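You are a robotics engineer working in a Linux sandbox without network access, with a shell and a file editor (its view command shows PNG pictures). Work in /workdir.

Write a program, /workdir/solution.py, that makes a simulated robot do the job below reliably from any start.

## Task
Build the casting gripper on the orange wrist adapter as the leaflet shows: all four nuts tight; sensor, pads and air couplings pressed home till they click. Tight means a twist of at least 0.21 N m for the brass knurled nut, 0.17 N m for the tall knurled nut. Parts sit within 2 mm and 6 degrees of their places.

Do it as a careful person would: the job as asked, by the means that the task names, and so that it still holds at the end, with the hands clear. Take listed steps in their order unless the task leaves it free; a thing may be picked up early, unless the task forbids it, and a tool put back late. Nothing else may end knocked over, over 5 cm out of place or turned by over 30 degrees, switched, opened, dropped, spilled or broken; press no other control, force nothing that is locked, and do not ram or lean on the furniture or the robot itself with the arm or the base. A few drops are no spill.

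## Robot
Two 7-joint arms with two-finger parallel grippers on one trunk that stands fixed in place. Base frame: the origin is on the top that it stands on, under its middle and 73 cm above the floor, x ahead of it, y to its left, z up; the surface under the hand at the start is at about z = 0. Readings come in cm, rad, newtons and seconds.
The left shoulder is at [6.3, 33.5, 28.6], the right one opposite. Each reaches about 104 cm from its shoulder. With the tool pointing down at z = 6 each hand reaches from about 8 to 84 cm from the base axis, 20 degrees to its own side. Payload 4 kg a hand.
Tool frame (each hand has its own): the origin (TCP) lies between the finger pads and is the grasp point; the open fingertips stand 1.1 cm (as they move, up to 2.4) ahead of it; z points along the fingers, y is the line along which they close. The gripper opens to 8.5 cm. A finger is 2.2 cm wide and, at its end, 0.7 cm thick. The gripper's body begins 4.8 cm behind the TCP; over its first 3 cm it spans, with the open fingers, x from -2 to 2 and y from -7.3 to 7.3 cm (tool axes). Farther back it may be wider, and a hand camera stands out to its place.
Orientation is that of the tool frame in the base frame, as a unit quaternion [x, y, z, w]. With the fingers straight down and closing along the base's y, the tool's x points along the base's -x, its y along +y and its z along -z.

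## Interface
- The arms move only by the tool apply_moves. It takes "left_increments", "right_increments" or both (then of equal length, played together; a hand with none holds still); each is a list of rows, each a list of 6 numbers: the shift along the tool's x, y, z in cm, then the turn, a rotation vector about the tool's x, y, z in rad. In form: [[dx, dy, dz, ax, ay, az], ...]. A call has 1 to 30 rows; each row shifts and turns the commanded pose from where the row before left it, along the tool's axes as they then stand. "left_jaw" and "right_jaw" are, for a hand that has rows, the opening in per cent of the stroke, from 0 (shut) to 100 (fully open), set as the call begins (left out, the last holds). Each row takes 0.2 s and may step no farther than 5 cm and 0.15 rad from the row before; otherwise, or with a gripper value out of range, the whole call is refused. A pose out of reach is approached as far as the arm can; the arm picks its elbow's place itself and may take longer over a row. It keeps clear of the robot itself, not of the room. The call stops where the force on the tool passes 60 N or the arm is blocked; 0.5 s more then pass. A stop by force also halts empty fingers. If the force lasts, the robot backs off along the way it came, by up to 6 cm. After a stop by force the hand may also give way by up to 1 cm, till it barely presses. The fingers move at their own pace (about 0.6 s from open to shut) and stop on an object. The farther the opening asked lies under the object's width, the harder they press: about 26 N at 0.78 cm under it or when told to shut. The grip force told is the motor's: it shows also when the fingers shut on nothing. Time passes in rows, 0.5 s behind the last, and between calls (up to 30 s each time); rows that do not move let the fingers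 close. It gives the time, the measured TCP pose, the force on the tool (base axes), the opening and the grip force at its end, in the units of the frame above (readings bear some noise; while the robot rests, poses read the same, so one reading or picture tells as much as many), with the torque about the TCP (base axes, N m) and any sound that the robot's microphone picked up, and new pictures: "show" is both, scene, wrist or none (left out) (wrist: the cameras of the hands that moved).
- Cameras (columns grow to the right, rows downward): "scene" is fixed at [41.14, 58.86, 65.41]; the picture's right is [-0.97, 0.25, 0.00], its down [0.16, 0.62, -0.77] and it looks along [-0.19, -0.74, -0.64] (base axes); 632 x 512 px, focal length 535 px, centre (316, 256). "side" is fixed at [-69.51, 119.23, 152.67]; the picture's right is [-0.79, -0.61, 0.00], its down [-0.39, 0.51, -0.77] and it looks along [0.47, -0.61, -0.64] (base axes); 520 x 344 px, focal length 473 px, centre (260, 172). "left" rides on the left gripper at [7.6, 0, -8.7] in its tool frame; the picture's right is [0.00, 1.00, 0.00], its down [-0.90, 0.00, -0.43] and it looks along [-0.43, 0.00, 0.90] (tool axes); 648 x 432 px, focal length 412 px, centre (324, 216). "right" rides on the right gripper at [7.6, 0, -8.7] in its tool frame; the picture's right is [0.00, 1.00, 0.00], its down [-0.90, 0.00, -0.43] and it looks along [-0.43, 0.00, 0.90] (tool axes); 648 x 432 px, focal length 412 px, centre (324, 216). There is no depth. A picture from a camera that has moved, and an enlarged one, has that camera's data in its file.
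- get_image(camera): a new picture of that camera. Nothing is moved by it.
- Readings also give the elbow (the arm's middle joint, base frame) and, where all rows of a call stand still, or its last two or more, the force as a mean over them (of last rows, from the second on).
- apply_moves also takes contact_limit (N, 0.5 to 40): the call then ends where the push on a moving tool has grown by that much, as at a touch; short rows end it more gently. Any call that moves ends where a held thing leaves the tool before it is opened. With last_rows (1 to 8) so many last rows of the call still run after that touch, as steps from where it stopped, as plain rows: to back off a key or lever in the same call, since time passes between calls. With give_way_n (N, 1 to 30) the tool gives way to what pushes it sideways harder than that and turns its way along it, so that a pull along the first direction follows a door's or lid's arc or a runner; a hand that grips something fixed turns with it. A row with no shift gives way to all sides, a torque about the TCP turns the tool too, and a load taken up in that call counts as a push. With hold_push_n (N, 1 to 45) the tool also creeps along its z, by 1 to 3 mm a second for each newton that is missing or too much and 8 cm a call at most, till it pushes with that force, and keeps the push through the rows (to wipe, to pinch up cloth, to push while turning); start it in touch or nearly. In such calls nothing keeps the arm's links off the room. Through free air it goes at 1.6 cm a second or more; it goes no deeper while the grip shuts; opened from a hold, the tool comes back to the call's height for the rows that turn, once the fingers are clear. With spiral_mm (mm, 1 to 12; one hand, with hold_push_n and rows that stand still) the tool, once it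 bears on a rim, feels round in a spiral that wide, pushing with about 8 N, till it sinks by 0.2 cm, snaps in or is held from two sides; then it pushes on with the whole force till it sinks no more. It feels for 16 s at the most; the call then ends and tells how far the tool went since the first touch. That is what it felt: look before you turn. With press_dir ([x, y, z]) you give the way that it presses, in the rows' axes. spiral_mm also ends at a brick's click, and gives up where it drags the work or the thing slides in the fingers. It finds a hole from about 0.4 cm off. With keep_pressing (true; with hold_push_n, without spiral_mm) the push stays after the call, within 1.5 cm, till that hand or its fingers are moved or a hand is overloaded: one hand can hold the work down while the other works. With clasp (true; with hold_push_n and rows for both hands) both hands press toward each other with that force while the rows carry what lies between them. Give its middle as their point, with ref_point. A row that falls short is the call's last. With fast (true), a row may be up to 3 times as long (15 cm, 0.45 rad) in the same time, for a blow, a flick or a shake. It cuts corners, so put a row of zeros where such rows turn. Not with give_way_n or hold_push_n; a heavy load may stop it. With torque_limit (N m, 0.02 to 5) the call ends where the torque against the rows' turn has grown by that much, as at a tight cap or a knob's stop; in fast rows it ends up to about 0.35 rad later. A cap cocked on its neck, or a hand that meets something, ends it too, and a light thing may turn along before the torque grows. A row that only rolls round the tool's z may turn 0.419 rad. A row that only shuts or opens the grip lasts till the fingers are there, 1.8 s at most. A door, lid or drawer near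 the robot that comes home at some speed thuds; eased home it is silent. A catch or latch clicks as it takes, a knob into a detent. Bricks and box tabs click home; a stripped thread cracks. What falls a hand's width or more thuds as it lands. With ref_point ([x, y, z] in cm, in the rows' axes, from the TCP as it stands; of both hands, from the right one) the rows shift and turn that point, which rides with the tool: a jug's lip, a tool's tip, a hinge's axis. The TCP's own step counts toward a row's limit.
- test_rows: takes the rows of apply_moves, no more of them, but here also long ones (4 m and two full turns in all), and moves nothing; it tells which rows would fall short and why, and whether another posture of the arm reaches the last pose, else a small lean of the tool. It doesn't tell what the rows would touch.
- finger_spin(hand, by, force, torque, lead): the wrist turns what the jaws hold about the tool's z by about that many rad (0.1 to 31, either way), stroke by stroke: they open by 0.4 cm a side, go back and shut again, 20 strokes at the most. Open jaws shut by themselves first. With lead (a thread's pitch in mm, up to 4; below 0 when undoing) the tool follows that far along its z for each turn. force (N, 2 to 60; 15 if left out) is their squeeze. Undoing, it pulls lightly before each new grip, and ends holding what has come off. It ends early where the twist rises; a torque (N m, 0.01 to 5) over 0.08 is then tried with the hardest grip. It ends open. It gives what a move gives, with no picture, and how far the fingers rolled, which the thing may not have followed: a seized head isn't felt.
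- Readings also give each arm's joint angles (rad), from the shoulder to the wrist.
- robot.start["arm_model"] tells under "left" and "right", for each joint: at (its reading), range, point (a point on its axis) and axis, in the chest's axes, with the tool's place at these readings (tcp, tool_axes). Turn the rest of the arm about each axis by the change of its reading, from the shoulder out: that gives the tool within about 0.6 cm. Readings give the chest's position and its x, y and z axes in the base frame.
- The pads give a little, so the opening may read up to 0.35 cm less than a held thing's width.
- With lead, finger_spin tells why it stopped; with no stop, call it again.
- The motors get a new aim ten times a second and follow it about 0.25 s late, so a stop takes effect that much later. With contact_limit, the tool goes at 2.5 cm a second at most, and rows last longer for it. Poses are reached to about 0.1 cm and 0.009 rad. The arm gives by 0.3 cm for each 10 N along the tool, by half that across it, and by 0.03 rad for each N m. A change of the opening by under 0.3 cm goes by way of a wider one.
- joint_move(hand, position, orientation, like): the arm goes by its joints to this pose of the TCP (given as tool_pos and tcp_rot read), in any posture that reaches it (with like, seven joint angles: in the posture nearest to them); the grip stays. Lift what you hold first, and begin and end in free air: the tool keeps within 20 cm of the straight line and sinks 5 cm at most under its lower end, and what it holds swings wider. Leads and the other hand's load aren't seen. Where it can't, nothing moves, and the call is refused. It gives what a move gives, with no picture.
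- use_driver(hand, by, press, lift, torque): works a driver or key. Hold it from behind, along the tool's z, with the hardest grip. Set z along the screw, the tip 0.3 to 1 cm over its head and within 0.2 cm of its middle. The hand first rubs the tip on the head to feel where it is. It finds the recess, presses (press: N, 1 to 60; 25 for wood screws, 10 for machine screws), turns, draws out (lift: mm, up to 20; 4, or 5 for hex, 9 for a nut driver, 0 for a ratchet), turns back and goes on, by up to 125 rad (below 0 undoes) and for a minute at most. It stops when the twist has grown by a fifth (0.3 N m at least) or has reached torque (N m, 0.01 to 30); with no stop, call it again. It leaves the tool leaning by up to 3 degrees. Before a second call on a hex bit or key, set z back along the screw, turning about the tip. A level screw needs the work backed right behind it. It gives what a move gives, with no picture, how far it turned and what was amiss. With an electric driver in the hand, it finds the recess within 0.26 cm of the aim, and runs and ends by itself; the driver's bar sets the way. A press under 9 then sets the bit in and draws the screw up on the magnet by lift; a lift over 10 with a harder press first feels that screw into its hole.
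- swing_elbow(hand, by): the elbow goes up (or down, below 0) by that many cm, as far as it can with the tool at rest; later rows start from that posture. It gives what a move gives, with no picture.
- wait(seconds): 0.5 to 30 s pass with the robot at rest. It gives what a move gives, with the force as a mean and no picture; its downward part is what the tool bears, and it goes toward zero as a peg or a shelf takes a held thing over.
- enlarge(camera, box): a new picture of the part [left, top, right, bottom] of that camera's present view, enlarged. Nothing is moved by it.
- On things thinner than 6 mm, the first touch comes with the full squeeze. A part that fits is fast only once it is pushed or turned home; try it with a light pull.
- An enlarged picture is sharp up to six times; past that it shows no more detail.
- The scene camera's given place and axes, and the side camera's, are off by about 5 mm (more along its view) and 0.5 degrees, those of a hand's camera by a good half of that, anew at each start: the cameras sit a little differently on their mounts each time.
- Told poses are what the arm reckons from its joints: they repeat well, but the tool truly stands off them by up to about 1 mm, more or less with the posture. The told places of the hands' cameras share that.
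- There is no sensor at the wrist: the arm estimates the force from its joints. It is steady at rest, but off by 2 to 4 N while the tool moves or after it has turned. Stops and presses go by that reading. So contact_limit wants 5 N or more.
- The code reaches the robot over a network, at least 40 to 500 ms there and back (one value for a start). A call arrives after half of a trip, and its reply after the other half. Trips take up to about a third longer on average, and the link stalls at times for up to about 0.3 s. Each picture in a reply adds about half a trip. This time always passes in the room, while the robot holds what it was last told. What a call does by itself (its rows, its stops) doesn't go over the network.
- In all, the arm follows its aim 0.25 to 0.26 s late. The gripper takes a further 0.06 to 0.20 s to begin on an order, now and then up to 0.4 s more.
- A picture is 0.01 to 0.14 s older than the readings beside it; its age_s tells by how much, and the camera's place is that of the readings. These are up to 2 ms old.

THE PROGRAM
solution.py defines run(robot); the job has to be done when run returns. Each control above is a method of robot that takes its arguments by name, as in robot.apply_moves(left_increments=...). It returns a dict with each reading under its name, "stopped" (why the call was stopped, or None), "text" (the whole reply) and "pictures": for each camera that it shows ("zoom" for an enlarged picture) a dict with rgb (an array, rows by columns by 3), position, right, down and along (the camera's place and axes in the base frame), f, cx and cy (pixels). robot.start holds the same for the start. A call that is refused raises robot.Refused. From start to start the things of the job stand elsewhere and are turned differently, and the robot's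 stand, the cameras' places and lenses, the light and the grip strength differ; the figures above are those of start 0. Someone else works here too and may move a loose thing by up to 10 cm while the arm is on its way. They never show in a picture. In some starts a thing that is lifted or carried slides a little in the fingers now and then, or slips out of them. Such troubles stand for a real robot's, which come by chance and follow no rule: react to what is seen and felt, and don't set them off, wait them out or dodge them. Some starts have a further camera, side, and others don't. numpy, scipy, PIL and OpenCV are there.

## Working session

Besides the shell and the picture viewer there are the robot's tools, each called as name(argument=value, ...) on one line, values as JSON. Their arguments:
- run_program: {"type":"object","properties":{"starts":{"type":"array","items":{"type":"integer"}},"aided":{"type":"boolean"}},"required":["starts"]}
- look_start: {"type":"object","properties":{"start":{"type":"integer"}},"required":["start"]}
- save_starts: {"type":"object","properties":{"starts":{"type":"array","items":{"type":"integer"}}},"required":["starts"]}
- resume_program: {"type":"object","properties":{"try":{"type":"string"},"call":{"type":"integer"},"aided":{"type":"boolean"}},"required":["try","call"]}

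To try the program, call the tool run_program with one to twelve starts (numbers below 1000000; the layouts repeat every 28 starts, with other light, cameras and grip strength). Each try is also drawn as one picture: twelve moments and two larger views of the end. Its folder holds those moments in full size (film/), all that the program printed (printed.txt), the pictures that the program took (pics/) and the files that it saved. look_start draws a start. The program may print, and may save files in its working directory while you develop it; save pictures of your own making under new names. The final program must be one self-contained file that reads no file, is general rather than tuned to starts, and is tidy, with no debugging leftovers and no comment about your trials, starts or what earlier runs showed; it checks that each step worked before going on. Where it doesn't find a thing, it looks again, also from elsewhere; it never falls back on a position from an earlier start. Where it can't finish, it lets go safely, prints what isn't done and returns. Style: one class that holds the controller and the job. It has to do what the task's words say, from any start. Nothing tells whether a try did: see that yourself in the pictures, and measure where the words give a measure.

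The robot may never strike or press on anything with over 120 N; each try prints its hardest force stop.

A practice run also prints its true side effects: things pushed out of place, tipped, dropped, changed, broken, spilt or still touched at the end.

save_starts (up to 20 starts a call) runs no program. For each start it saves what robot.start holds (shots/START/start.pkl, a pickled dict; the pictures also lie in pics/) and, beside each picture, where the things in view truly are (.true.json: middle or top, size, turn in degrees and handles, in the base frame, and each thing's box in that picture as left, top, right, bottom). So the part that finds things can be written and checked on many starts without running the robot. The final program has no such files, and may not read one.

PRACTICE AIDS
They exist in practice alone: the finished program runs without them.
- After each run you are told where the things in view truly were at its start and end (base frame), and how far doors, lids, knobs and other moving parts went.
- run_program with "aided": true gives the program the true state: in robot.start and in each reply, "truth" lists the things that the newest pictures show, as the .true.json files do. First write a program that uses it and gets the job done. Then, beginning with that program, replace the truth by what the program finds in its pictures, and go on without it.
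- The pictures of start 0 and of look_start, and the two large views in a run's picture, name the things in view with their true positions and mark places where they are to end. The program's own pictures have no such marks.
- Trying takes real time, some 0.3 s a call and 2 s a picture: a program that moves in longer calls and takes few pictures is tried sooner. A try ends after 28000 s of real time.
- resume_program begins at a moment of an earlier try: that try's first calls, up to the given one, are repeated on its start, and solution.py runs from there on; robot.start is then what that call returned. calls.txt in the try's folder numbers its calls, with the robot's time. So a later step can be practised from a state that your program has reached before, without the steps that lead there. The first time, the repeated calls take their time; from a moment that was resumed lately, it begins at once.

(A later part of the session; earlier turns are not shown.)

```bash
cd /workdir; cat dev/p5_find.py dev/p5b_identify.py
```

```text
# ---------------------------------------------------------------- finding things

HUES = {"red": (10, 42), "orange": (42, 66), "brass": (66, 105), "blue": (-140, -90)}


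def colour_mask(view, colour, least=0.3):
    tones = view.tones - np.median(view.tones[::4, ::4], axis=(0, 1))
    hue = np.degrees(np.arctan2(tones[..., 2], tones[..., 1]))
    return (hue > HUES[colour][0]) & (hue < HUES[colour][1]) & (np.hypot(tones[..., 1], tones[..., 2]) > least)


def orange_place(views):
    """The place on the table that most looks like the orange plate, or None."""
    grid = np.dstack(np.meshgrid(np.arange(10.0, 55), np.arange(-100.0, 100), [1.0], indexing="ij"))
    votes = sum(sample(colour_mask(view, "orange").astype(np.float32), project(view, grid)[0]) for view in views)
    votes = cv2.blur(np.minimum(votes, 2) ** 2, (17, 17))
    return grid.reshape(-1, 3)[votes.argmax()] if votes.max() > 0.1 else None


def blob_pixels(view, colour, least_area):
    _, _, stats, centres = cv2.connectedComponentsWithStats(colour_mask(view, colour).astype(np.uint8))
    return centres[1:][stats[1:, cv2.CC_STAT_AREA] >= least_area]


def find_adapter(view):
    """The adapter's pose, from its red and blue ports and its edges, or None."""
    best = (0.3, None)
    reds, blues = (on_level(view, blob_pixels(view, colour, 40), BAR) for colour in ("red", "blue"))
    for red, blue in itertools.product(reds, blues):
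        if abs(np.linalg.norm(blue - red) - 2 * PORT[1]) < 0.8:
            frame = pose((red + blue) / 2, axes_from(EZ, np.cross(blue - red, EZ))) @ pose((-PORT[0], 0, -BAR))
            frame = fit(ADAPTER, frame, [view], (0.8, 0.6, 0.4, 0.3, 0.2, 0.15), (1, 1, 0.5, 1e-3, 1e-3, 0.2))
            best = max(best, (np.divide(*agreement(ADAPTER, frame, [view], 0.2)), frame), key=lambda pair: pair[0])
    return best[1]


STATIONS = (-42, -28, -14, 0, 14, 28, 42)
CELL = 0.25
PLAN = np.dstack(np.meshgrid(np.arange(-34, 26, CELL), np.arange(-56, 56, CELL), [0.0], indexing="ij"))


def is_floor(solid):
    return solid.colour == "board" or solid is ADAPTER.solids[0]


def unexplained(view, things):
    """A mask of what the view shows beside the robot and the things; boards and plate hide only their edges."""
    mask = np.ones(view.rgb.shape[:2], np.uint8)
    for item in [*view.screens, *things]:
        for solid in item.shape.solids:
            pixels, depth = project(view, np.maximum(carry(item.frame, solid.rim), [-np.inf, -np.inf, 0]))
            pixels = pixels[depth > 1.5].round().astype(np.int32)
            if len(pixels) > 2 and not is_floor(solid):
                cv2.fillConvexPoly(mask, cv2.convexHull(pixels), 0)
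            elif len(pixels) > 2:
                drawn = drawn_edges(view, item.shape, item.frame)
                run = drawn.normals[:, ::-1] * [1, -1] * (0.6 * drawn.lengths * view.f / drawn.depth)[:, None]
                cv2.polylines(mask, list(np.stack([drawn.pixels - run, drawn.pixels + run], 1).round().astype(np.int32)), False, 0)
    pixels, depth = project(view, view.robot[:, :3])
    for pixel, radius in zip(pixels[depth > 8], (view.robot[:, 3] * view.f * np.linalg.norm(view.robot[:, :3] - view.camera[:3, 3], axis=1) / depth ** 2)[depth > 8]):
        cv2.circle(mask, pixel.round().astype(int).tolist(), int(radius), 0, -1)
    grow = int(2 + 0.15 * view.f / view.camera[2, 3])
    return cv2.erode(mask, cv2.getStructuringElement(cv2.MORPH_ELLIPSE, (2 * grow + 1,) * 2)).astype(np.float32)


def from_above(views, masks, images, points, blur):
    """What the images show at the points of a plan, averaged over the views where the masks allow."""
    pixels = [project(view, points)[0] for view in views]
    total = sum(sample(image * mask, p) for image, mask, p in zip(images, masks, pixels))
    count = sum(sample(mask, p) for mask, p in zip(masks, pixels))
    return cv2.GaussianBlur(total, (0, 0), blur / CELL) / (cv2.GaussianBlur(count, (0, 0), blur / CELL) + 0.3)


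def best_rectangle(plan, points, allowed, size, yaws):
    """The pose of the rectangle that stands out most from what lies around it in a plan."""
    reach = np.arange(-int(np.hypot(*size) / 2 / CELL) - 8, int(np.hypot(*size) / 2 / CELL) + 9) * CELL
    around, best = np.dstack(np.meshgrid(reach, reach, [0.0], indexing="ij")), (0, None)
    for yaw in yaws:
        gap = (np.abs(around @ turn(yaw * EZ))[..., :2] - np.divide(size, 2)).max(axis=2)
        kernel = -np.sign(gap) * (np.abs(gap) < 1.5)
        scores = cv2.filter2D(plan, -1, (kernel / (kernel > 0).sum()).astype(np.float32)) * allowed
        best = max(best, (scores.max(), pose(points.reshape(-1, 3)[scores.argmax()] * [1, 1, 0], turn(yaw * EZ))), key=lambda pair: pair[0])
    return best[1]


def paleness(view):
    tone = view.tones[..., 0]
    return np.clip(tone - np.percentile(tone[::4, ::4], 45), 0, 0.4)


def business(view):
    layer = view.layers[0]
    return layer.power / (layer.power + 6 * layer.faint ** 2)


LEVEL = (1, 1, 1e-3, 1e-4, 1e-4, 0.2)


def find_furniture(views, adapter):
    """The two parts boards and the leaflet."""
    masks, images = [unexplained(view, [adapter]) for view in views], [paleness(view) for view in views]
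    ground = carry(adapter.frame, PLAN)
    plan = from_above(views, masks, images, ground + 1.5 * EZ, 0.3)
    boards = []
    for side in (-1, 1):
        frame = best_rectangle(plan, ground, (PLAN[..., 0] < 6) & (np.abs(PLAN[..., 1] - 27 * side) < 13), (24, 15), np.arange(0, np.pi, 0.07))
        boards.append(thing(BOARD, fit(BOARD, frame, views, (0.9, 0.6, 0.4, 0.25, 0.15), LEVEL, [adapter]), "board"))
    plan = from_above(views, masks, images, ground, 0.3)
    frame = best_rectangle(plan, ground, (PLAN[..., 0] > 11) & (np.abs(PLAN[..., 1]) < 28), (5, 42), np.arange(-0.4, 0.4, 0.03))
    frame = fit(LEAFLET_FACE, frame @ pose((-2.5, 0, 0), LEAFLET_LEAN), views, (0.9, 0.6, 0.4, 0.25, 0.15), LEVEL, [adapter])
    return boards, thing(LEAFLET, frame, "leaflet")


def ground_level(points, things):
    """The height of the table, board or plate under each point."""
    level = np.zeros(np.shape(points)[:-1])
    for item in things:
        for solid in filter(is_floor, item.shape.solids):
            inside = solid_gap(solid, local(item.frame, points) * [1, 1, 0] + 0.5 * EZ) < 0
            level = np.where(inside, solid.high[2], level)
    return level


def peaks(plan, points, least):
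    tops = (plan >= cv2.dilate(plan, np.ones((13, 13)))) & (plan > least)
    order = np.argsort(-plan[tops])
    return list(zip(plan[tops][order], points[tops][order]))


def plan_of(views, things, adapter, images, blur):
    """A plan of what the images show just above the ground, beside the things; and the plan's points."""
    ground = carry(adapter.frame, PLAN)
    points = ground + (ground_level(ground, things) + 1.3)[..., None] * EZ
    plan = from_above(views, [unexplained(view, things) for view in views], images, points, blur)
    return plan * (ground[..., 0] > -2), points


def blue_spot(views, things, adapter):
    """The middle of the longest blue thing that isn't among the things, or None."""
    images = [colour_mask(view, "blue", 0.2).astype(np.float32) for view in views]
    frame = best_rectangle(*plan_of(views, things, adapter, images, 0.4), True, (5, 26), np.arange(0, np.pi, 0.07))
    return None if frame is None else frame[:3, 3] + 3 * EZ


def busy_spots(views, things, adapter):
    """Places where the views show something that the things don't account for, the clearest first."""
    return peaks(*plan_of(views, things, adapter, [business(view) for view in views], 1.0), 0.12)


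SURE = 3.5
TILTS = {"ring": (0, 30, 90), "brass nut": (0, 25, 53, 90, 180), "sensor": (0, 25, 87, 180), "tall nut": (0, 25, 80, 180),
         "pad": (0, 30, 90, 128, 180), "blue coupling": (0, 25, 87, 180), "red coupling": (0, 25, 87, 180)}
LEANS = {"finger": [(0, 0), (0, -10), (0, 10), (0, -22), (0, 22), (20, 0), (-20, 0), (90, 0), (-90, 0), (0, -90), (0, -70), (0, -115), (180, 38)],
         "body": [(0, 0), (2, 0), (90, 0), (-90, 0), (160, 0), (-160, 0)]}
COLOURS = {"ring": "brass", "brass nut": "brass", "sensor": "yellow", "tall nut": "black", "pad": "white", "finger": "metal",
           "body": "blue", "blue coupling": "blue", "red coupling": "red"}


def attitudes(kind):
    """The ways that a part can stand, lie or lean, as axes."""
    leans = LEANS.get(kind) or [(0, tilt) for tilt in TILTS[kind]]
    for roll, pitch in np.radians(leans):
        count = 24 if kind == "finger" else 48 if kind == "body" else 1 + int(23 * np.sin(pitch))
        for yaw in np.arange(count) * 2 * np.pi / count:
            yield turn(yaw * EZ) @ turn(pitch * EY) @ turn(roll * EX)


def has_colour(view, colour):
    if colour in ("brass", "yellow", "red", "blue"):
        return colour_mask(view, "brass" if colour == "yellow" else colour, 0.22)
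    tones = view.tones - np.median(view.tones[::4, ::4], axis=(0, 1))
    grey = np.hypot(tones[..., 1], tones[..., 2]) < 0.22
    dark = view.tones[..., 0] < np.log(25 + 48)
    return grey & (dark if colour == "black" else ~dark if colour == "white" else True)


def colour_share(view, part, things):
    """How much of the part's main colour shows where it should."""
    mask = np.zeros(view.rgb.shape[:2], np.uint8)
    for solid in sorted(part.shape.solids, key=lambda s: s.colour != COLOURS[part.kind]):
        hull = cv2.convexHull(project(view, carry(part.frame, solid.rim))[0].round().astype(np.int32))
        cv2.fillConvexPoly(mask, hull, int(solid.colour == COLOURS[part.kind]))
    pixels = np.argwhere(mask)[:, ::-1]
    pixels = pixels[::len(pixels) // 150 + 1]
    if not len(pixels):
        return 0.5
    points = on_level(view, pixels, carry(part.frame, part.shape.middle)[2])
    shown = ~np.any([hidden(t.shape, local(t.frame, points), local(t.frame, view.camera[:3, 3])) for t in view.screens + things], axis=0)
    return (has_colour(view, COLOURS[part.kind])[pixels[shown, 1], pixels[shown, 0]].sum() + 2) / (shown.sum() + 4)


WAYS = doubled(np.array([heading(a)[:2] for a in np.arange(8) * np.pi / 8]))


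def ridge_windows(layer, free, reach):
    """For each direction and pixel, how clearly edges of that direction show within reach around the pixel."""
    maps, free = [], cv2.resize(free, layer.power.shape[::-1])
    for way in WAYS:
        power = np.sqrt(layer.power) * np.maximum(unit(layer.edges) @ way, 0)
        ridge = np.maximum(power - 1.15 * cv2.GaussianBlur(power, (0, 0), 1.6), 0) ** 2
        clear = cv2.blur(cv2.dilate(ridge / (ridge + 0.5 * layer.faint ** 2), np.ones((3, 3))), (3, 3))
        maps.append(np.pad(clear * free + 0.25 * (1 - free), reach, constant_values=0.22))
    return np.lib.stride_tricks.sliding_window_view(np.array(maps, np.float32), (2 * reach + 1,) * 2, axis=(1, 2))


def may_sink(kind):
    """How deep a part can stand in a hole of a board."""
    return 1.0 if kind == "sensor" or "coupling" in kind else 0.0


def resting(view, pixel, kind, axes, things):
    """A part in this attitude, with its middle seen at the pixel, at each height where something could bear it."""
    shape = SHAPES[kind]
    points, last = (shape.points - shape.middle) @ axes.T, -np.inf
    for level in (0, PLATE, BOARD.high[2]):
        middle = on_level(view, pixel, level - points[:, 2].min())
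        heights = middle[2] + points[:, 2] - ground_level(middle + points * [0.8, 0.8, 1], things)
        if -0.7 < heights.min() < 0.9 and middle[2] - heights.min() > last + 0.4:
            last = middle[2] - heights.min()
            for sunk in {0, may_sink(kind) * (level == BOARD.high[2] and axes[2, 2] > 0.99999)}:
                yield thing(shape, pose(on_level(view, pixel, last - sunk) - axes @ shape.middle, axes), kind)


def guesses(view, spot, kinds, things, radius):
    """For each kind whose colour shows near the spot, a few poses in which its edges meet those of the view."""
    (pixel, depth), free = project(view, spot), unexplained(view, things)
    layer = layer_for(view, view.f / depth / 9)
    reach = int(radius * view.f / depth / layer.scale)
    windows = ridge_windows(layer, free, reach)[..., ::2, ::2]
    near = free * (np.linalg.norm(np.dstack(np.indices(free.shape)[::-1]) - pixel, axis=2) < reach * layer.scale)
    for kind in kinds:
        if np.sum(near * has_colour(view, COLOURS[kind])) * (depth / view.f) ** 2 < 0.25:
            continue
        shape, found = SHAPES[kind], []
        for axes in attitudes(kind):
            drawn = drawn_edges(view, shape, pose(spot - axes @ shape.middle, axes))
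            some = slice(None, None, len(drawn.points) // 90 + 1)
            x, y = (drawn.pixels[some] / layer.scale).astype(int).T
            way = np.argmax(doubled(drawn.normals[some]) @ WAYS.T, axis=1)
            scores = np.tensordot(drawn.lengths[some], windows[way, y, x] - 0.25, 1) * some.step
            shift = np.array(np.unravel_index(scores.argmax(), scores.shape))[::-1] * 2 - reach
            found.append((scores.max(), pixel + shift * layer.scale, axes))
        found.sort(key=lambda guess: -guess[0])
        for _, at, axes in found[:4] + [guess for guess in found if guess[2][2, 2] > 0.99999][:1]:
            yield from (part for part in resting(view, at, kind, axes, things) if colour_share(view, part, []) > 0.3)


def gap_below(part, things):
    points = carry(part.frame, part.shape.points)
    return np.min(points[:, 2] - ground_level(points, things))


def nearby(part, things, gap=4.0):
    return [t for t in things if gap_to_things(np.array([[[*middle_of(part), part.shape.radius]]]), [t])[0] < gap]


def is_level(part):
    return abs(part.frame[2, 2]) > 0.99999


def variants(part, things):
    """The part as it is, and set level on the ground if it leans a little, or free to lean if it is level."""
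    yield part
    axes, middle = part.frame[:3, :3], middle_of(part)
    if is_level(part):
        yield thing(part.shape, moved(part.frame, np.array([0, 0, 0, 0.01, 0, 0]), middle), part.kind)
    elif abs(axes[2, 2]) > 0.87:
        axes = axes_from(np.sign(axes[2, 2]) * EZ, axes[:, 0])
        level = thing(part.shape, pose(middle - axes @ part.shape.middle, axes), part.kind)
        yield thing(part.shape, shifted(level.frame, -gap_below(level, things) * EZ), part.kind)


def judged(part, close, far, things):
    """The part fitted to close and far views, with a score for how well they bear it out; a level part stays level."""
    screens, level = nearby(part, things), is_level(part)
    frame = fit(part.shape, part.frame, close + far, (0.5, 0.4, 0.3, 0.3, 0.2, 0.2, 0.12, 0.12),
                (0.6, 0.6, 0.001, 1e-5, 1e-5, 0.3) if level else (0.6, 0.6, 0.6, 0.3, 0.3, 0.3), screens)
    part = thing(part.shape, frame, part.kind)
    evidence = sum(np.dot(agreement(part.shape, frame, views, 0.12, screens), (1, -0.3)) / max(len(views), 1) for views in (close, far))
    gap, colour = gap_below(part, things), np.mean([colour_share(view, part, screens) for view in close])
    part.score = (evidence + level * (1 + 0.1 * abs(evidence)) - 20 * max(0, 0.7 - colour)
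                  - 5 * max(0, gap - 0.3, -gap - 0.3 - may_sink(part.kind) * (tilt_of(part) < 0.2)))
    part.views = close
    return part


def alike(a, b):
    axis = angle(a.frame[:3, 2], b.frame[:3, 2])
    return (a.kind == b.kind and np.linalg.norm(middle_of(a) - middle_of(b)) < 0.7
            and (min(axis, np.pi - axis) if a.kind == "ring" else axis) < 0.45)


def showing(views, place, things, count):
    """The views that show a place best."""
    clear = [v for v in views if in_picture(v, project(v, place)[0], 15) and not any(
        hidden(t.shape, local(t.frame, place[None]), local(t.frame, v.camera[:3, 3]))[0] for t in v.screens + things)]
    return sorted(clear, key=lambda v: project(v, place)[1] / v.f)[:count]


def ranked(parts, close, far, things):
    """The distinct ones among guessed parts, fitted and scored, the likeliest first."""
    parts = sorted((judged(part, close, far, things) for part in parts), key=lambda part: -part.score)
    return [part for k, part in enumerate(parts) if not any(alike(part, better) and is_level(part) == is_level(better) for better in parts[:k])][:5]
```

```bash
cd /workdir; cat dev/p5c_grasp.py dev/p6_motion.py
```

```text
# ---------------------------------------------------------------- grasps

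STANDOFF = 7.5
HOVER = 4.5
TOUCHING = 0.1


def symmetries(kind):
    """The turns about its upright axis that leave a part as it is."""
    count = {"finger": 1, "body": 2}.get(kind, 24)
    return np.array([pose(axes=turn(2 * np.pi * k / count * EZ)) for k in range(count)])


def tool_poses(point, closing, down, width, pitches, depths, offsets):
    """Poses of the tool on a part, pitched away from down; the fingertips reach past the point by the depths."""
    down = unit(down - closing * (down @ closing))
    tools = np.tile(np.eye(4), (len(pitches), 1, 1))
    tools[:, :3, :3] = np.column_stack([np.cross(closing, down), closing, down]) @ turn(np.outer(pitches, EY))
    tools[:, :3, 3] = point + tools[:, :3, 0] * np.reshape(offsets, (-1, 1)) + tools[:, :3, 2] * np.reshape(depths - fingertip(width), (-1, 1))
    return tools


def make_grip(tool, width, play, cost, **more):
    return Record(tool=tool, width=width, opening=width + 2 * play, cost=cost + 10 * (0.7 - play), **more)


@functools.lru_cache(maxsize=None)
def fitting_grips(kind):
    """The grips, from above, with which a part can be fitted; those that differ only by its symmetry share a plain pose."""
    width, tip = KINDS[kind].width, KINDS[kind].tip
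    if kind == "body":
        options = [((0, y, tip + 0.8), EX, pitch, 0.8, 2 * abs(y) + 30 * abs(pitch))
                   for y in (0, -2.5, 2.5, -5, 5) for pitch in (0, -0.25, 0.25, -0.5, 0.5)]
    elif kind == "finger":
        options = [((x, 0, z), side * EY, 0, 0, cost) for side in (1, -1) for x, z, cost in ((2.2, tip, 0), (1.6, 1.2, 8))]
    else:
        options = [((0, 0, tip + 1.1 * abs(pitch)), EY, pitch, 0, 100 * abs(pitch)) for pitch in (0, -0.12, 0.12)]
    plains = [(tool_poses(point, closing, -EZ, width, [pitch], depth, 0)[0], cost) for point, closing, pitch, depth, cost in options]
    return [make_grip(spin @ plain, width, play, cost, plain=plain)
            for plain, cost in plains for spin in symmetries(kind) for play in (0.7, 0.4)]


def holds(part):
    """Where a part can be held: points on it, each with the line along which the fingers close, the width and a cost."""
    kind, shape = KINDS[part.kind], part.shape
    if part.kind == "body":
        return [((0, y, kind.waist), EX, kind.width, abs(y)) for y in (0, -3, 3, -6, 6)]
    if part.kind == "finger":
        return [((0.9, 0, 2.3), EY, 2.4, 0), ((1.1, 0, 1.1), EY, 2.4, 0), ((4.2, 0, 0.45), EY, 2.4, 4),
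                ((0.9, 0, 2.5), EX, 1.8, 0), ((3.8, 0, 0.4), EZ, 0.8, 4), ((2.9, 0, 0.4), EX, 5.8, 8)]
    level = axes_from(EZ, part.frame[2, :3])[:, 1]
    bands = [(kind.waist, kind.width, 0), (kind.waist + 0.3 + 0.2 * (part.kind == "pad"), kind.width, 3)]
    bands += [(1.4, 1.48, 4)] * (part.kind == "tall nut")
    return ([(z * EZ, spin[:3, :3] @ level, width, cost) for z, width, cost in bands for spin in symmetries(part.kind)[:12]]
            + [(shape.middle, EZ, shape.high[2], 4)])


def rests(part, closing, upright):
    """The sides of a part that may point up when it is set down, each with its slant from a true rest."""
    if upright:
        ups, rocks = [EZ, -EZ][:1 + (part.kind == "ring")], KINDS[part.kind].rocks
        return [(turn(slant * closing) @ up, abs(slant)) for up in ups for slant in {0, -rocks, rocks} if abs(up @ closing) < 0.1]
    across = np.cross(closing, EZ) if abs(closing[2]) < 0.1 else part.frame[2, :3] * [1, 1, 0]
    ups = {"finger": [EX, EY, -EY], "body": []}.get(part.kind, [unit(across), -unit(across)])
    return [(up, 0) for up in ups if abs(up @ closing) < 0.1]


def lowest(groups):
    return (groups[..., 2] - groups[..., 3]).min(axis=-1)


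def moving_grips(part, upright, count, random):
    """Grips with which a part can be taken and set down on the table, upright or lying; rest is its pose there."""
    down, found = -part.frame[2, :3], []
    options = [(point, side * closing, width, cost, up, slant) for point, closing, width, cost in holds(part) for side in (1, -1)
               if abs(down @ closing) < 0.45 for up, slant in rests(part, closing, upright) if angle(up, -down) < 2.0]
    for point, closing, width, cost, up, slant in options:
        pitches, depths, offsets, plays = random.uniform([-1.15, 0.25, -0.8, 0.3], [1.15, 1, 0.8, 0.9], (count // len(options) + 1, 4)).T
        tools, plays = tool_poses(point, closing, down, width, pitches, depths, offsets), np.minimum(plays, 0.7).round(1)
        leans = np.array([angle(tools[:, :3, 2], way) for way in (down, -up)])
        rest = pose(-np.min(part.shape.points @ up) * EZ, axes_from(up, closing).T)
        keep = np.flatnonzero(leans.max(axis=0) < 1.15)
        if not len(keep):
            continue
        gaps = np.minimum(*(lowest(hands_at(frame @ tools[keep], width)) for frame in (rest, part.frame)))
        keep, gaps = keep[gaps > TOUCHING], gaps[gaps > TOUCHING]
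        if len(keep):
            fits = gap_to_things(hands_at(tools[keep], width), [thing(part.shape, pose())]) > -0.07
            costs = cost + 8 * abs(down @ closing) + 18 * slant + 6 * (leans ** 2).sum(axis=0) + 8 * (1 - depths) + 4 * np.abs(offsets)
            found += [make_grip(tools[i], width, plays[i], costs[i] + 12 * max(0.45 - gap, 0), rest=rest)
                      for i, gap in zip(keep[fits], gaps[fits])]
    return found


def standoff(tool):
    """The pose from which the hand goes in to grip."""
    return backed(tool, STANDOFF / max(-tool[2, 2], 0.6))


def strain(joints):
    """What a posture costs for fine work: a stretched arm is soft, and joints near their ends leave no room to correct."""
    elbow, roll = joints[..., 3], np.abs(joints[..., 6])
    return 25 * np.maximum(1.0 - elbow, 0) + 40 * np.maximum(elbow - 2.4, 0) + 10 * np.maximum(roll - 2.6, 0)


def way_out(part, grip, things):
    """The tool's poses that take a gripped part out from among the things, or None."""
    tool, best = part.frame @ grip.tool, (-0.4, None)
    sideways = [0.35 * EZ + length * heading(a) for length in (2, 4.5, 7) for a in np.arange(8) * np.pi / 4]
    for first in [EZ, -4 * tool[:3, 2], *sideways]:
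        way = [shifted(tool, first), shifted(tool, first + (STANDOFF - first[2]) * EZ)]
        tools = np.array([tool] + through([tool] + way, step=0.5))
        gaps = gap_to_things(placed(tools @ inverse(grip.tool), part_balls(part.shape)), things)
        wanted = np.minimum(gaps[0] - 0.05 + 0.25 * np.linalg.norm(tools[:, :3, 3] - tool[:3, 3], axis=1), 0.25)
        slack = min(np.min(gaps - wanted), 4 * gap_to_things(hands_at(tools, grip.width), things).min())
        if slack >= 0:
            return way
        best = max(best, (slack, way), key=lambda pair: pair[0])
    return best[1]


class CastingGripperJob:
    """The controller of both arms, and the job that they do. A step that goes wrong raises a RuntimeError."""

    def __init__(self, robot):
        self.robot, self.readings = robot, dict(robot.start)
        self.arms = {hand: read_arm(robot.start, hand) for hand in HANDS}
        self.errors = {hand: Record(mount=np.eye(4), offset=np.zeros(3), biases=[np.zeros(3)]) for hand in HANDS}
        self.aims = {hand: self.told(hand) for hand in HANDS}
        self.openings = dict.fromkeys(HANDS, WIDE_OPEN)
        self.held = dict.fromkeys(HANDS)
        self.random = np.random.default_rng(0)
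        self.sounds = ""
        self.adapter, self.steps, self.last_seen = None, leaflet_steps(), {}
        self.room, self.boards, self.loose, self.fitted = [thing(TABLE, pose())], [], [], []

    # ------------------------------------------------------------ readings and controls

    def call(self, control, **arguments):
        reply = getattr(self.robot, control)(**arguments)
        self.readings.update(reply)
        self.sounds += str(reply.get("heard", ""))
        return reply

    def told(self, hand):
        return pose(self.readings[f"{hand}_tool_pos"], Rotation.from_quat(self.readings[f"{hand}_tcp_rot"]).as_matrix())

    def correction(self, hand):
        return self.errors[hand].offset + np.median(self.errors[hand].biases, axis=0)

    def tool(self, hand):
        return shifted(self.told(hand), self.correction(hand))

    def aim(self, hand):
        return shifted(self.aims[hand], self.correction(hand))

    def joints(self, hand):
        return np.array(self.readings[f"{hand}_joint angles"])

    def width(self, hand):
        return self.readings[f"{hand}_grip_width"]

    def play(self, hand, path, opening=None, **options):
        """Leads the tool along a path of poses; tells why it was stopped, if it was."""
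        path = [shifted(step, -self.correction(hand)) for step in path]
        if opening is not None:
            self.openings[hand] = opening
            options[f"{hand}_jaw"] = float(np.clip(opening / WIDE_OPEN * 100, 0, 100))
        stopped = None
        while path and not stopped:
            rows, self.aims[hand], path = rows_along(self.aims[hand], path[:30]), path[:30][-1], path[30:]
            stopped = self.call("apply_moves", **{f"{hand}_increments": rows}, **options)["stopped"]
        if stopped:
            self.aims[hand] = self.told(hand)
        return stopped

    def move(self, hand, goal, opening=None, step=4.8, **options):
        return self.play(hand, line(self.aim(hand), goal, step), opening, **options)

    def look(self, hand, target=None, span=None):
        """A view from a hand's camera; with a target, enlarged to show span cm around it."""
        picture = None
        if target is not None:
            x, y, depth = local(self.tool(hand) @ CAMERA, target)
            whole = self.robot.start["pictures"][hand]
            size = np.array([whole["cx"], whole["cy"]])
            half = size * max(span * whole["f"] / max(depth, 1) / size[1], 1 / 3)
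            if half[1] < 0.85 * size[1]:
                middle = np.clip(size + np.array([x, y]) * whole["f"] / max(depth, 1), half, 2 * size - half)
                picture = self.call("enlarge", camera=hand, box=[int(v) for v in (*middle - half, *middle + half)])["pictures"]["zoom"]
        view = make_view(picture or self.call("get_image", camera=hand)["pictures"][hand], hand, self.errors[hand])
        self.errors[hand].biases.append((view.told @ inverse(CAMERA))[:3, 3] - self.told(hand)[:3, 3])
        view.tool = shifted(view.told @ inverse(CAMERA), self.errors[hand].offset)
        view.screens = [thing(finger_screen(round(max(self.width(hand), 0), 1)), view.tool)]
        view.robot = np.vstack([MAST, *map(column_balls, self.arms.values()), self.arm_balls(OTHER[hand], self.joints(OTHER[hand]))[0]])
        return view

    # ------------------------------------------------------------ moving through free space

    def things(self, without=None):
        return [t for t in self.room + self.boards + self.fitted + self.loose if t is not without]

    def arm_balls(self, hand, joints):
        """Balls that fill an arm, its hand and what it holds, for rows of joint angles."""
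        joints, part = np.atleast_2d(joints), self.held[hand]
        tools = forward(self.arms[hand], joints)[0]
        load = [placed(tools @ part.in_hand, part_balls(part.shape))] if part else []
        return np.hstack([hands_at(tools, self.width(hand)), link_balls(self.arms[hand], joints), *load])

    def clearance(self, hand, tools, joints, openings, things):
        """For each pose, how far the hand and its arm stay from the things and from the robot's standing parts."""
        palm, links = hands_at(tools, openings), link_balls(self.arms[hand], joints)
        standing = np.vstack([MAST, column_balls(self.arms[OTHER[hand]])])
        return np.min([gap_to_things(palm, things), gap_to_things(links, things) - 0.5,
                       gap_to_balls(np.hstack([palm, links]), standing) - SELF_GAP,
                       gap_to_balls(palm, column_balls(self.arms[hand])) - SELF_GAP], axis=0)

    def room_at(self, hand, tools, openings, things):
        """The clearance at each pose (-FAR where the arm can't take it), and the joint angles there."""
        tools = np.array(tools)
        joints, room = postures(self.arms[hand], tools)
        gaps, good = np.full(len(tools), -FAR), room > 0.08
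        if good.any():
            gaps[good] = self.clearance(hand, tools[good], joints[good], np.broadcast_to(openings, len(tools))[good], things)
        return gaps, joints

    def surroundings(self):
        """What a travelling hand keeps clear of: the things, and the layer over the table in which loose parts may lie."""
        return [thing(CLUTTER, pose()), *self.things()]

    def effort(self, hand, joints):
        """About how many seconds the arm needs to get to these joint angles."""
        return np.abs((joints - self.joints(hand)) * [2, 2, 1, 1.5, 1, 1, 1]).max(axis=-1) / 0.7

    def ways(self, hand, goal):
        """Paths to a goal, from the straight and low ones to detours."""
        arm, here = self.arms[hand], self.aim(hand)
        lowest = min(here[2, 3], goal[2, 3])
        for level in [lowest] + [z for z in (13, 17, 22, 28, 35) if z > lowest + 2]:
            rise, arrival = line(here, raised(here, level)), raised(goal, level)
            (last,), room = postures(arm, [arrival])
            if room[0] > 0:
                across = sweep(arm, follow(arm, self.joints(hand), rise)[0][-1], last)[:-1]
                yield through([here] + rise * int(level > here[2, 3]) + across + [arrival] + [goal] * int(level > goal[2, 3]))
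        first, last = self.joints(hand), postures(arm, [goal])[0][0]
        for _ in range(25):
            via = (first + last) / 2 + self.random.normal([0, -0.2, 0, 0, 0, 0, 0], [0.3, 0.2, 0, 0.3, 0.2, 0.3, 0.3])
            yield through([here] + sweep(arm, first, via) + sweep(arm, via, last)[:-1] + [goal])

    def route(self, hand, goal, opening):
        """A path to the goal that keeps clear of everything, or None."""
        arm, part, things, best = self.arms[hand], self.held[hand], self.surroundings(), (-np.inf, None)
        other = self.arm_balls(OTHER[hand], self.joints(OTHER[hand]))[0]
        standing = np.vstack([MAST, *map(column_balls, self.arms.values())])
        for path in self.ways(hand, goal):
            joints, miss = follow(arm, self.joints(hand), path)
            if miss > 2e-3 or joint_room(arm, joints[1:]).min() < min(0.03, joint_room(arm, joints[0])):
                continue
            joints = np.insert(joints, range(1, len(joints)), (joints[1:] + joints[:-1]) / 2, axis=0)
            tools = forward(arm, joints)[0]
            gaps = np.minimum(self.clearance(hand, tools, joints, opening, things),
                              gap_to_balls(self.arm_balls(hand, joints), other) - SELF_GAP)
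            if part:
                load = placed(tools @ part.in_hand, part_balls(part.shape))
                gaps = np.min([gaps, gap_to_things(load, things), gap_to_balls(load, standing) - SELF_GAP], axis=0)
            ramps = [gaps[end] - 0.15 + 0.1 * np.linalg.norm(tools[:, :3, 3] - tools[end, :3, 3], axis=1) for end in (0, -1)]
            slack = np.min(gaps - np.minimum(2.0, np.minimum(*ramps)))
            if slack >= 0:
                return path
            if gaps.min() > min(0.8, gaps[0] - 0.15, gaps[-1] - 0.15) and slack > best[0]:
                best = slack, path
        return best[1]

    def make_way(self, hand, swept):
        """Takes an arm to a place of rest, well away from the swept balls."""
        arm = self.arms[hand]
        side = np.sign(arm.shoulder[1])
        rests = [pose(arm.shoulder + reach * heading(side * a) + up * EZ, axes_from(-EZ, heading(side * a + roll)))
                 for a in np.arange(-0.3, 1.8, 0.3) for reach, up in ((30, 3), (20, 10), (13, 20)) for roll in (-1.2, 0, 1.2)]
        gaps, joints = self.room_at(hand, rests, WIDE_OPEN, self.surroundings())
        worth = np.minimum(gap_to_balls(self.arm_balls(hand, joints), swept), 25) - self.effort(hand, joints)
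        for index in sorted(np.flatnonzero(gaps > 3), key=lambda i: -worth[i])[:8]:
            path = self.route(hand, rests[index], self.openings[hand])
            if path:
                self.play(hand, path)
                return

    def set_posture(self, hand):
        """Lifts the hand into free air and brings the arm into the elbow-up posture there."""
        here = raised(self.tool(hand), 36)
        self.move(hand, here)
        bearing = np.arctan2(*(here[:3, 3] - self.arms[hand].shoulder)[1::-1])
        rests = [pose(np.minimum(here[:3, 3], [38, np.inf, 40]), axes_from(-EZ, heading(bearing + roll))) for roll in (-1.5, 0, 1.5)]
        joints, room = postures(self.arms[hand], rests)
        best = np.argmin(np.abs(joints - self.joints(hand)).max(axis=1) + 10 * (room < 0))
        self.call("joint_move", hand=hand, position=rests[best][:3, 3].tolist(), like=joints[best].tolist(),
                  orientation=Rotation.from_matrix(rests[best][:3, :3]).as_quat().tolist())
        self.aims[hand] = rests[best]

    def travel(self, hand, goal, opening=None):
        """Takes the hand to a goal through free air; the other arm makes way if need be."""
        other, width = OTHER[hand], self.openings[hand] if opening is None else opening
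        width = self.width(hand) if self.held[hand] else width
        swept = self.arm_balls(hand, np.linspace(self.joints(hand), postures(self.arms[hand], [goal])[0][0], 8)).reshape(-1, 4)
        if gap_to_balls(self.arm_balls(other, self.joints(other)), swept)[0] < 7:
            self.make_way(other, swept)
        for attempt in range(3):
            path = self.route(hand, goal, width)
            if not path:
                if attempt:
                    break
                self.set_posture(hand)
                continue
            stopped = self.play(hand, path, opening)
            if stopped:
                raise RuntimeError(f"the {hand} hand was stopped on its way: {stopped}")
            distance, twist = apart(self.tool(hand), goal)
            if distance < 0.4 and twist < 0.03:
                return
            self.aims[hand] = self.told(hand)
        raise RuntimeError(f"the {hand} hand finds no way to {goal[:3, 3].round()}")

    def go_and_look(self, hands, viewpoints, target=None, span=None):
        """A view from the handiest usable viewpoint, or None; viewpoints are pairs of a pose and a cost in seconds."""
        options = []
        for hand in hands:
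            gaps, joints = self.room_at(hand, [tool for tool, _ in viewpoints], WIDE_OPEN, self.surroundings())
            options += [(viewpoints[i][1] + self.effort(hand, joints[i]), hand, i) for i in np.flatnonzero(gaps > 2)]
        for _, hand, index in sorted(options)[:3]:
            try:
                self.travel(hand, viewpoints[index][0], WIDE_OPEN)
            except RuntimeError:
                continue
            return self.look(hand, target, span)
        return None
```

```bash
cd /workdir; cat dev/p7_survey.py dev/p8_plan.py
```

```text
    # ------------------------------------------------------------ learning where things are

    def locate_adapter(self):
        between = np.mean([self.tool(hand)[1, 3] for hand in HANDS])
        seen = orange_place([make_view(picture) for picture in self.robot.start["pictures"].values()])
        for place in [seen] * (seen is not None) + [np.array([33, between + y, 0]) for y in (0, 20, -20, 40)]:
            place = np.array([np.clip(place[0], 28, 36), place[1], 0])
            view = self.go_and_look(HANDS, [(viewpoint(place, a, 1.5, 46), 0) for a in np.arange(8) * np.pi / 4])
            frame = view and find_adapter(view)
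            if frame is not None:
                self.adapter = thing(ADAPTER, pose(frame[:3, 3] * [1, 1, 0], axes_from(EZ, frame[:3, 0])))
                self.fitted.append(self.adapter)
                corner = pose(self.adapter.frame[:3, 3])
                self.room += [thing(WALLS, corner), thing(NEIGHBOUR, corner), thing(LEAFLET_ZONE, corner @ pose((11, 0, 0), LEAFLET_LEAN), "leaflet")]
                return view
        raise RuntimeError("the adapter is nowhere to be seen")

    def adapter_views(self, hand):
        """Close views of the adapter, with the camera on three sides of the hand."""
        target = carry(self.adapter.frame, (-1, 0, BAR))
        inward = np.arctan2(*(self.arms[hand].shoulder - target)[1::-1])
        sides = sorted((-1.5, 0, 1.5), key=lambda side: side * np.sign(-self.joints(hand)[6]))
        views = [self.go_and_look([hand], [(viewpoint(target, inward + side + a, elevation, distance),
                                            10 * abs(a) + 6 * abs(elevation - 1.2) + distance / 2)
                                           for a in (0, -0.4, 0.4) for elevation in (1.0, 1.2, 1.5, 1.9, 2.2)
                                           for distance in (20, 25, 32, 42)]) for side in sides]
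        return list(filter(None, views))

    def overhead_view(self, hands, x, y, distance):
        """A view straight down on a place given in the adapter's frame."""
        target = carry(self.adapter.frame, (x, y, 0))
        return self.go_and_look(hands, [(viewpoint(target, a + b, elevation, distance), 12 * abs(b) + 12 * abs(elevation - 1.5))
                                        for a in (-np.pi / 2, np.pi / 2) for b in (0, -0.4, 0.4) for elevation in (1.2, 1.5, 1.8)])

    def overhead_views(self, hand, x):
        """Views down on the hand's share of the table."""
        stations = [y for y in STATIONS if (self.adapter.frame[1, 3] * 1.3 + y > 0) == (hand == "left")]
        return list(filter(None, (self.overhead_view([hand], x, y, 45) for y in stations[::1 if hand == "left" else -1])))

    def survey(self):
        """Finds the adapter, learns the cameras' errors from it, and finds the boards, the leaflet and the parts."""
        for hand in HANDS:
            self.set_posture(hand)
        views = [self.locate_adapter()]
        for hand in (views[0].hand, OTHER[views[0].hand]):
            views += self.adapter_views(hand) + self.overhead_views(hand, -7)
        self.adapter.frame = calibrate(ADAPTER, self.adapter.frame, views, self.errors,
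                                       (0.8, 0.7, 0.6, 0.5, 0.4, 0.3, 0.3, 0.2, 0.2, 0.15, 0.1, 0.1, 0.07, 0.07))
        self.boards, self.room[-1] = find_furniture(views, self.adapter)
        self.take_stock(views)

    def missing(self):
        """The kinds of which fewer parts are known than the steps need."""
        known = [t.kind for t in self.fitted + self.loose + list(filter(None, self.held.values()))]
        needed = [step.kind for step in self.steps]
        return [kind for kind in KINDS if known.count(kind) < needed.count(kind)]

    def close_view(self, place, size, earlier):
        """A view of a place, past the things around it and from another side than the earlier views."""
        probes = place + np.array([[0, 0, -0.8], *(0.3 * size * heading(a) - 0.5 * EZ for a in np.arange(6) * np.pi / 3)])
        options = list(itertools.product(np.arange(12) * np.pi / 6, (0.8, 1.05, 1.3, 1.55), (0, 6, 14)))
        tools = np.array([viewpoint(place, azimuth, elevation, 13 + 1.5 * size + far) for azimuth, elevation, far in options])
        eyes = (tools @ CAMERA)[:, :3, 3]
        costs = np.array([6 * abs(elevation - 1.05) + far / 2 for _, elevation, far in options])
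        for item in self.fitted + self.loose + self.room[-1:]:
            blocked = hidden(item.shape, local(item.frame, np.tile(probes, (len(eyes), 1))), local(item.frame, eyes.repeat(len(probes), 0)))
            costs += 30 * blocked.reshape(len(eyes), -1).mean(axis=1)
        for view in earlier:
            costs += 30 * np.maximum(0.7 - angle(eyes - place, view.camera[:3, 3] - place), 0)
        return self.go_and_look(HANDS, list(zip(tools, costs)), place, size)

    def examine(self, spot, kinds, far, least_views=1):
        """Looks closely at a spot, from further sides while in doubt, and notes the part that lies there."""
        size, things = 15 if kinds == ["body"] else 6, self.things()
        close, parts = [], []
        while len(close) < 3:
            view = self.close_view(spot, size, close)
            if not view:
                break
            close, far = close + [view], showing(far, spot, things, 3)
            parts = ranked([*guesses(view, spot, kinds, things, 2.5 + size / 10), *parts], close, far, things)
            score = parts[0].score if parts else 0
            spot = middle_of(parts[0]) if score > SURE else spot
            plain = score > 2 * SURE and is_level(parts[0])
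            if len(close) >= least_views and (plain or score < 1 or (score > SURE and len(close) > 1)):
                break
        if parts and parts[0].score > SURE and not any(alike(parts[0], known) for known in self.loose):
            self.loose.append(parts[0])

    def take_stock(self, views, least_views=1):
        """Examines what the views show beside the known things, till no part is missing."""
        for view in views:
            view.doubt = 0.35
        if "body" in self.missing():
            spot = blue_spot(views, self.things(), self.adapter)
            if spot is not None:
                self.examine(spot, ["body"], views, least_views)
        kinds = sorted({step.kind for step in self.steps if not step.part} - {"body"})
        visited = [np.full(3, np.inf)]
        for least in (0.3, 0.22, 0.14):
            spots = busy_spots(views, self.things(), self.adapter) if set(kinds) & set(self.missing()) else []
            spots = [spot for strength, spot in spots if strength > least][:20]
            while spots and set(kinds) & set(self.missing()):
                spots.sort(key=lambda spot: -np.linalg.norm(spot - np.nan_to_num(visited[-1], posinf=spots[0][1])))
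                spot = spots.pop()
                explained = gap_to_things(np.array([[[*spot, 0]]]), self.loose + self.room[1:])[0] < 0.8
                if not explained and np.linalg.norm(spot - visited, axis=1).min() > 1.5:
                    visited.append(spot)
                    self.examine(spot, kinds, views, least_views)

    def search(self, kind):
        """Looks for a missing part where it was last seen, then all over the table."""
        if kind in self.last_seen:
            place, sides = self.last_seen.pop(kind) * [1, 1, 0], []
            for _ in range(2):
                sides += filter(None, [self.close_view(place, 18, sides)])
            self.take_stock(sides)
        for x in (-14, 2):
            if kind in self.missing():
                self.take_stock([view for hand in HANDS for view in self.overhead_views(hand, x)], least_views=2)

    def confirm(self, part, view):
        """Brings a loose part's pose up to date from a new view; a part that has left its place is noted as missing."""
        things = self.things(without=part)
        seen = judged(part, [view], [], things)
        if seen.score < SURE / 2 or np.linalg.norm(middle_of(seen) - middle_of(part)) > 0.8:
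            self.lose(part)
            raise RuntimeError(f"the {part.kind} is no longer where it was")
        for earlier in part.views:
            earlier.doubt = 0.2
        vars(part).update(vars(ranked(variants(part, things), part.views[-2:] + [view], [], things)[0]))

    def lose(self, part):
        self.loose = [t for t in self.loose if t is not part]
        self.last_seen[part.kind] = middle_of(part)

    # ------------------------------------------------------------ planning how to take a part

    def seat(self, step):
        """The pose in which a step's part is to end."""
        if step.host is None:
            return self.adapter.frame @ step.seat
        host = self.steps[step.host]
        return (host.part.frame if host.part else self.seat(host)) @ step.seat

    def step_for(self, part):
        """The last step that uses a part of this kind."""
        return [step for step in self.steps if step.kind == part.kind][-1]

    def things_at(self, step, part):
        """What will stand around a part when its step comes."""
        before = [s for s in self.steps[:step.number] if not s.part]
        gone = {s.kind for s in before} - {step.kind}
        return (self.room + self.boards + self.fitted + [t for t in self.loose if t is not part and t.kind not in gone]
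                + [thing(SHAPES[s.kind], self.seat(s), s.kind) for s in before])

    def takes(self, hand, part, grips, things):
        """The ways in which a hand can take a part with one of the grips, the cheapest first."""
        if not grips:
            return
        tools = part.frame @ np.array([grip.tool for grip in grips])
        widths, openings, costs = np.array([(grip.width, grip.opening, grip.cost) for grip in grips]).T
        gaps, joints = self.room_at(hand, tools, widths, things)
        costs += strain(joints) / 3 + self.effort(hand, joints) / 2
        for share in (0, 0.15, 0.4, 1):
            live = np.flatnonzero(gaps > TOUCHING)
            if len(live):
                stops = [tool + share * (standoff(tool) - tool) for tool in tools[live]]
                gaps[live] = np.minimum(gaps[live], self.room_at(hand, stops, openings[live], things + [part])[0] - share ** 2)
        costs += 20 * np.maximum(0.6 - gaps, 0)
        for index in sorted(np.flatnonzero(gaps > TOUCHING), key=lambda i: costs[i])[:30]:
            if way_out(part, grips[index], things):
                yield Record(hand=hand, part=part, grip=grips[index], cost=costs[index], gap=gaps[index], place=None)

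    def seat_choices(self, hand, step, tools_on_part, things):
        """For each pose of the tool on a part, the cost of fitting it so (inf where it can't be), and its pose in the seat."""
        kind, frames = KINDS[step.kind], self.seat(step) @ symmetries(step.kind)
        tools = (frames @ np.array(tools_on_part)[:, None]).reshape(-1, 4, 4)
        hovers = pose((kind.rim + HOVER) * EZ) @ tools
        (gaps, joints), (above, _) = (self.room_at(hand, t, kind.width + 0.8, things) for t in (tools, hovers))
        costs = strain(joints) + 8 * np.maximum(1.2 - gaps, 0) + self.effort(hand, joints) / 2
        rims, eyes = np.tile(frames[0, :3, 3] + (kind.rim + 0.05) * EZ, (len(tools), 1)), (hovers @ CAMERA)[:, :3, 3]
        costs += 8 * np.any([hidden(t.shape, local(t.frame, rims), local(t.frame, eyes)) for t in things], axis=0)
        costs = np.where((gaps > 0.02) & (above > 1), costs, np.inf).reshape(len(tools_on_part), -1)
        return costs.min(axis=1), frames[costs.argmin(axis=1)]

    def seating_grips(self, step, part):
        """For each hand, the grips with which it can bring a part into its seat, with the cost of that added."""
        grips, found = fitting_grips(step.kind), {}
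        plains = {id(grip.plain): grip.plain for grip in grips}
        for hand in HANDS:
            costs = dict(zip(plains, self.seat_choices(hand, step, list(plains.values()), self.things_at(step, part))[0]))
            found[hand] = [Record(**{**vars(grip), "cost": grip.cost + costs[id(grip.plain)]})
                           for grip in grips if costs[id(grip.plain)] < np.inf]
        return found

    def fitting_plan(self, part, step, grips=None):
        """The best way to take a part so that it can go straight into its seat, or None."""
        if part.kind == "ring" and part.frame[2, 2] < 0:
            part.frame = part.frame @ pose(2 * part.shape.middle, turn(np.pi * EX))
        if tilt_of(part) > 0.55:
            return None
        grips = grips or self.seating_grips(step, part)
        plans = [next(self.takes(hand, part, grips[hand], self.things_at(step, part)), None) for hand in HANDS]
        return min(filter(None, plans), key=lambda plan: plan.cost, default=None)

    def free_places(self, hand, part, grip, things):
        """Poses on the table in which the hand can leave a part that it holds so, the handiest first."""
        spots = carry(self.adapter.frame, list(itertools.product(np.arange(-26, 16, 3), np.arange(-46, 46, 3), [0])))
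        standing = [t for t in things if t.shape is not TABLE]
        probes = np.column_stack([spots + EZ, np.zeros(len(spots))])[:, None]
        room = np.minimum(gap_to_things(probes, standing), gap_to_balls(probes, MAST) - 8)
        reach = np.linalg.norm((spots - self.arms[hand].shoulder)[:, :2], axis=1)
        costs = (np.linalg.norm(spots - middle_of(part), axis=1) + np.linalg.norm(spots - self.adapter.frame[:3, 3], axis=1)) / 15
        costs += 2 * (FAR - room) + np.maximum(np.abs(reach - 42) - 12, 0) / 2
        order = [i for i in np.argsort(costs) if room[i] > 4 and spots[i, 0] > 8]
        rest = shifted(grip.rest, -carry(grip.rest, part.shape.middle) * [1, 1, 0])
        for some in (order[k:k + 25] for k in range(0, len(order), 25)):
            frames = np.array([pose(spots[i], turn(a * EZ)) @ rest for i in some for a in np.arange(12) * np.pi / 6])
            gaps, joints = self.room_at(hand, frames @ grip.tool, grip.opening, standing)
            above = self.room_at(hand, [standoff(tool) for tool in frames @ grip.tool], grip.opening, things)[0]
            around = gap_to_things(placed(frames, part_balls(part.shape)), standing)
            worth = costs[some].repeat(12) + strain(joints) + self.effort(hand, joints) / 2
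            yield from (frames[i] for i in np.argsort(worth) if gaps[i] > 1.2 and above[i] > 1.2 and around[i] > 2.5)

    def moving_plan(self, part, things, counts=(2500, 12000), may_lie=True):
        """The best way to set a part down where it can be taken for fitting, or at least be set upright from; or None."""
        step = self.step_for(part)
        seating = self.seating_grips(step, part)

        def leads_on(place, upright):
            there, part.frame = part.frame, place
            onward = self.fitting_plan(part, step, seating) if upright else self.moving_plan(part, things, (1500,), False)
            part.frame = there
            return onward and onward.gap > TOUCHING + 0.05

        for count, upright in itertools.product(counts * any(seating.values()), (True, False)[:1 + may_lie]):
            grips = moving_grips(part, upright, count, self.random)
            plans = [plan for hand in HANDS for plan in itertools.islice(self.takes(hand, part, grips, things), 3)]
            for plan in sorted(plans, key=lambda plan: plan.cost):
                places = itertools.islice(self.free_places(plan.hand, part, plan.grip, things), 0, 60 if may_lie else 1, 7)
                plan.place = next((place for place in places if not may_lie or leads_on(place, upright)), None)
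                if plan.place is not None:
                    return plan
        return None

    def unblocking_plan(self, part):
        """A way to take one of a part's loose neighbours away from it, or None."""
        keep_off = thing(make_shape(rod(14, -1, 0.1, "others"), spacing=4), pose(middle_of(part) * [1, 1, 0]))
        neighbours = [other for other in nearby(part, self.loose, 5.9) if other is not part]
        for other in sorted(neighbours, key=lambda t: gap_to_things(np.array([[[*middle_of(part), 0]]]), [t])[0]):
            plan = self.moving_plan(other, self.things(without=other) + [keep_off], (2500,))
            if plan:
                return plan
        return None

    def plan_for(self, step):
        """What to do next toward a step: fit one of its parts, set one upright or in reach, or clear the way to one."""
        parts = [part for part in self.loose if part.kind == step.kind]
        for planner in (lambda part: self.fitting_plan(part, step), lambda part: self.moving_plan(part, self.things(without=part)),
                        self.unblocking_plan):
            plans = list(filter(None, map(planner, parts)))
            if plans:
                return min(plans, key=lambda plan: plan.cost + 20 * (plan.part.score < 1.5 * SURE))
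        raise RuntimeError(f"no hand can take the {step.kind}")

    def early_plan(self, part):
        """A way to move a part now, if the growing gripper would hem it in; else None."""
        step = self.step_for(part)
        if step.number < 2 or not nearby(part, [self.adapter], 5.9):
            return None
        later = self.fitting_plan(part, step)
        if later and later.gap > 0.25:
            return None
        plan = self.moving_plan(part, self.things(without=part))
        return plan if plan or later or self.moving_plan(part, self.things_at(step, part)) else self.unblocking_plan(part)
```

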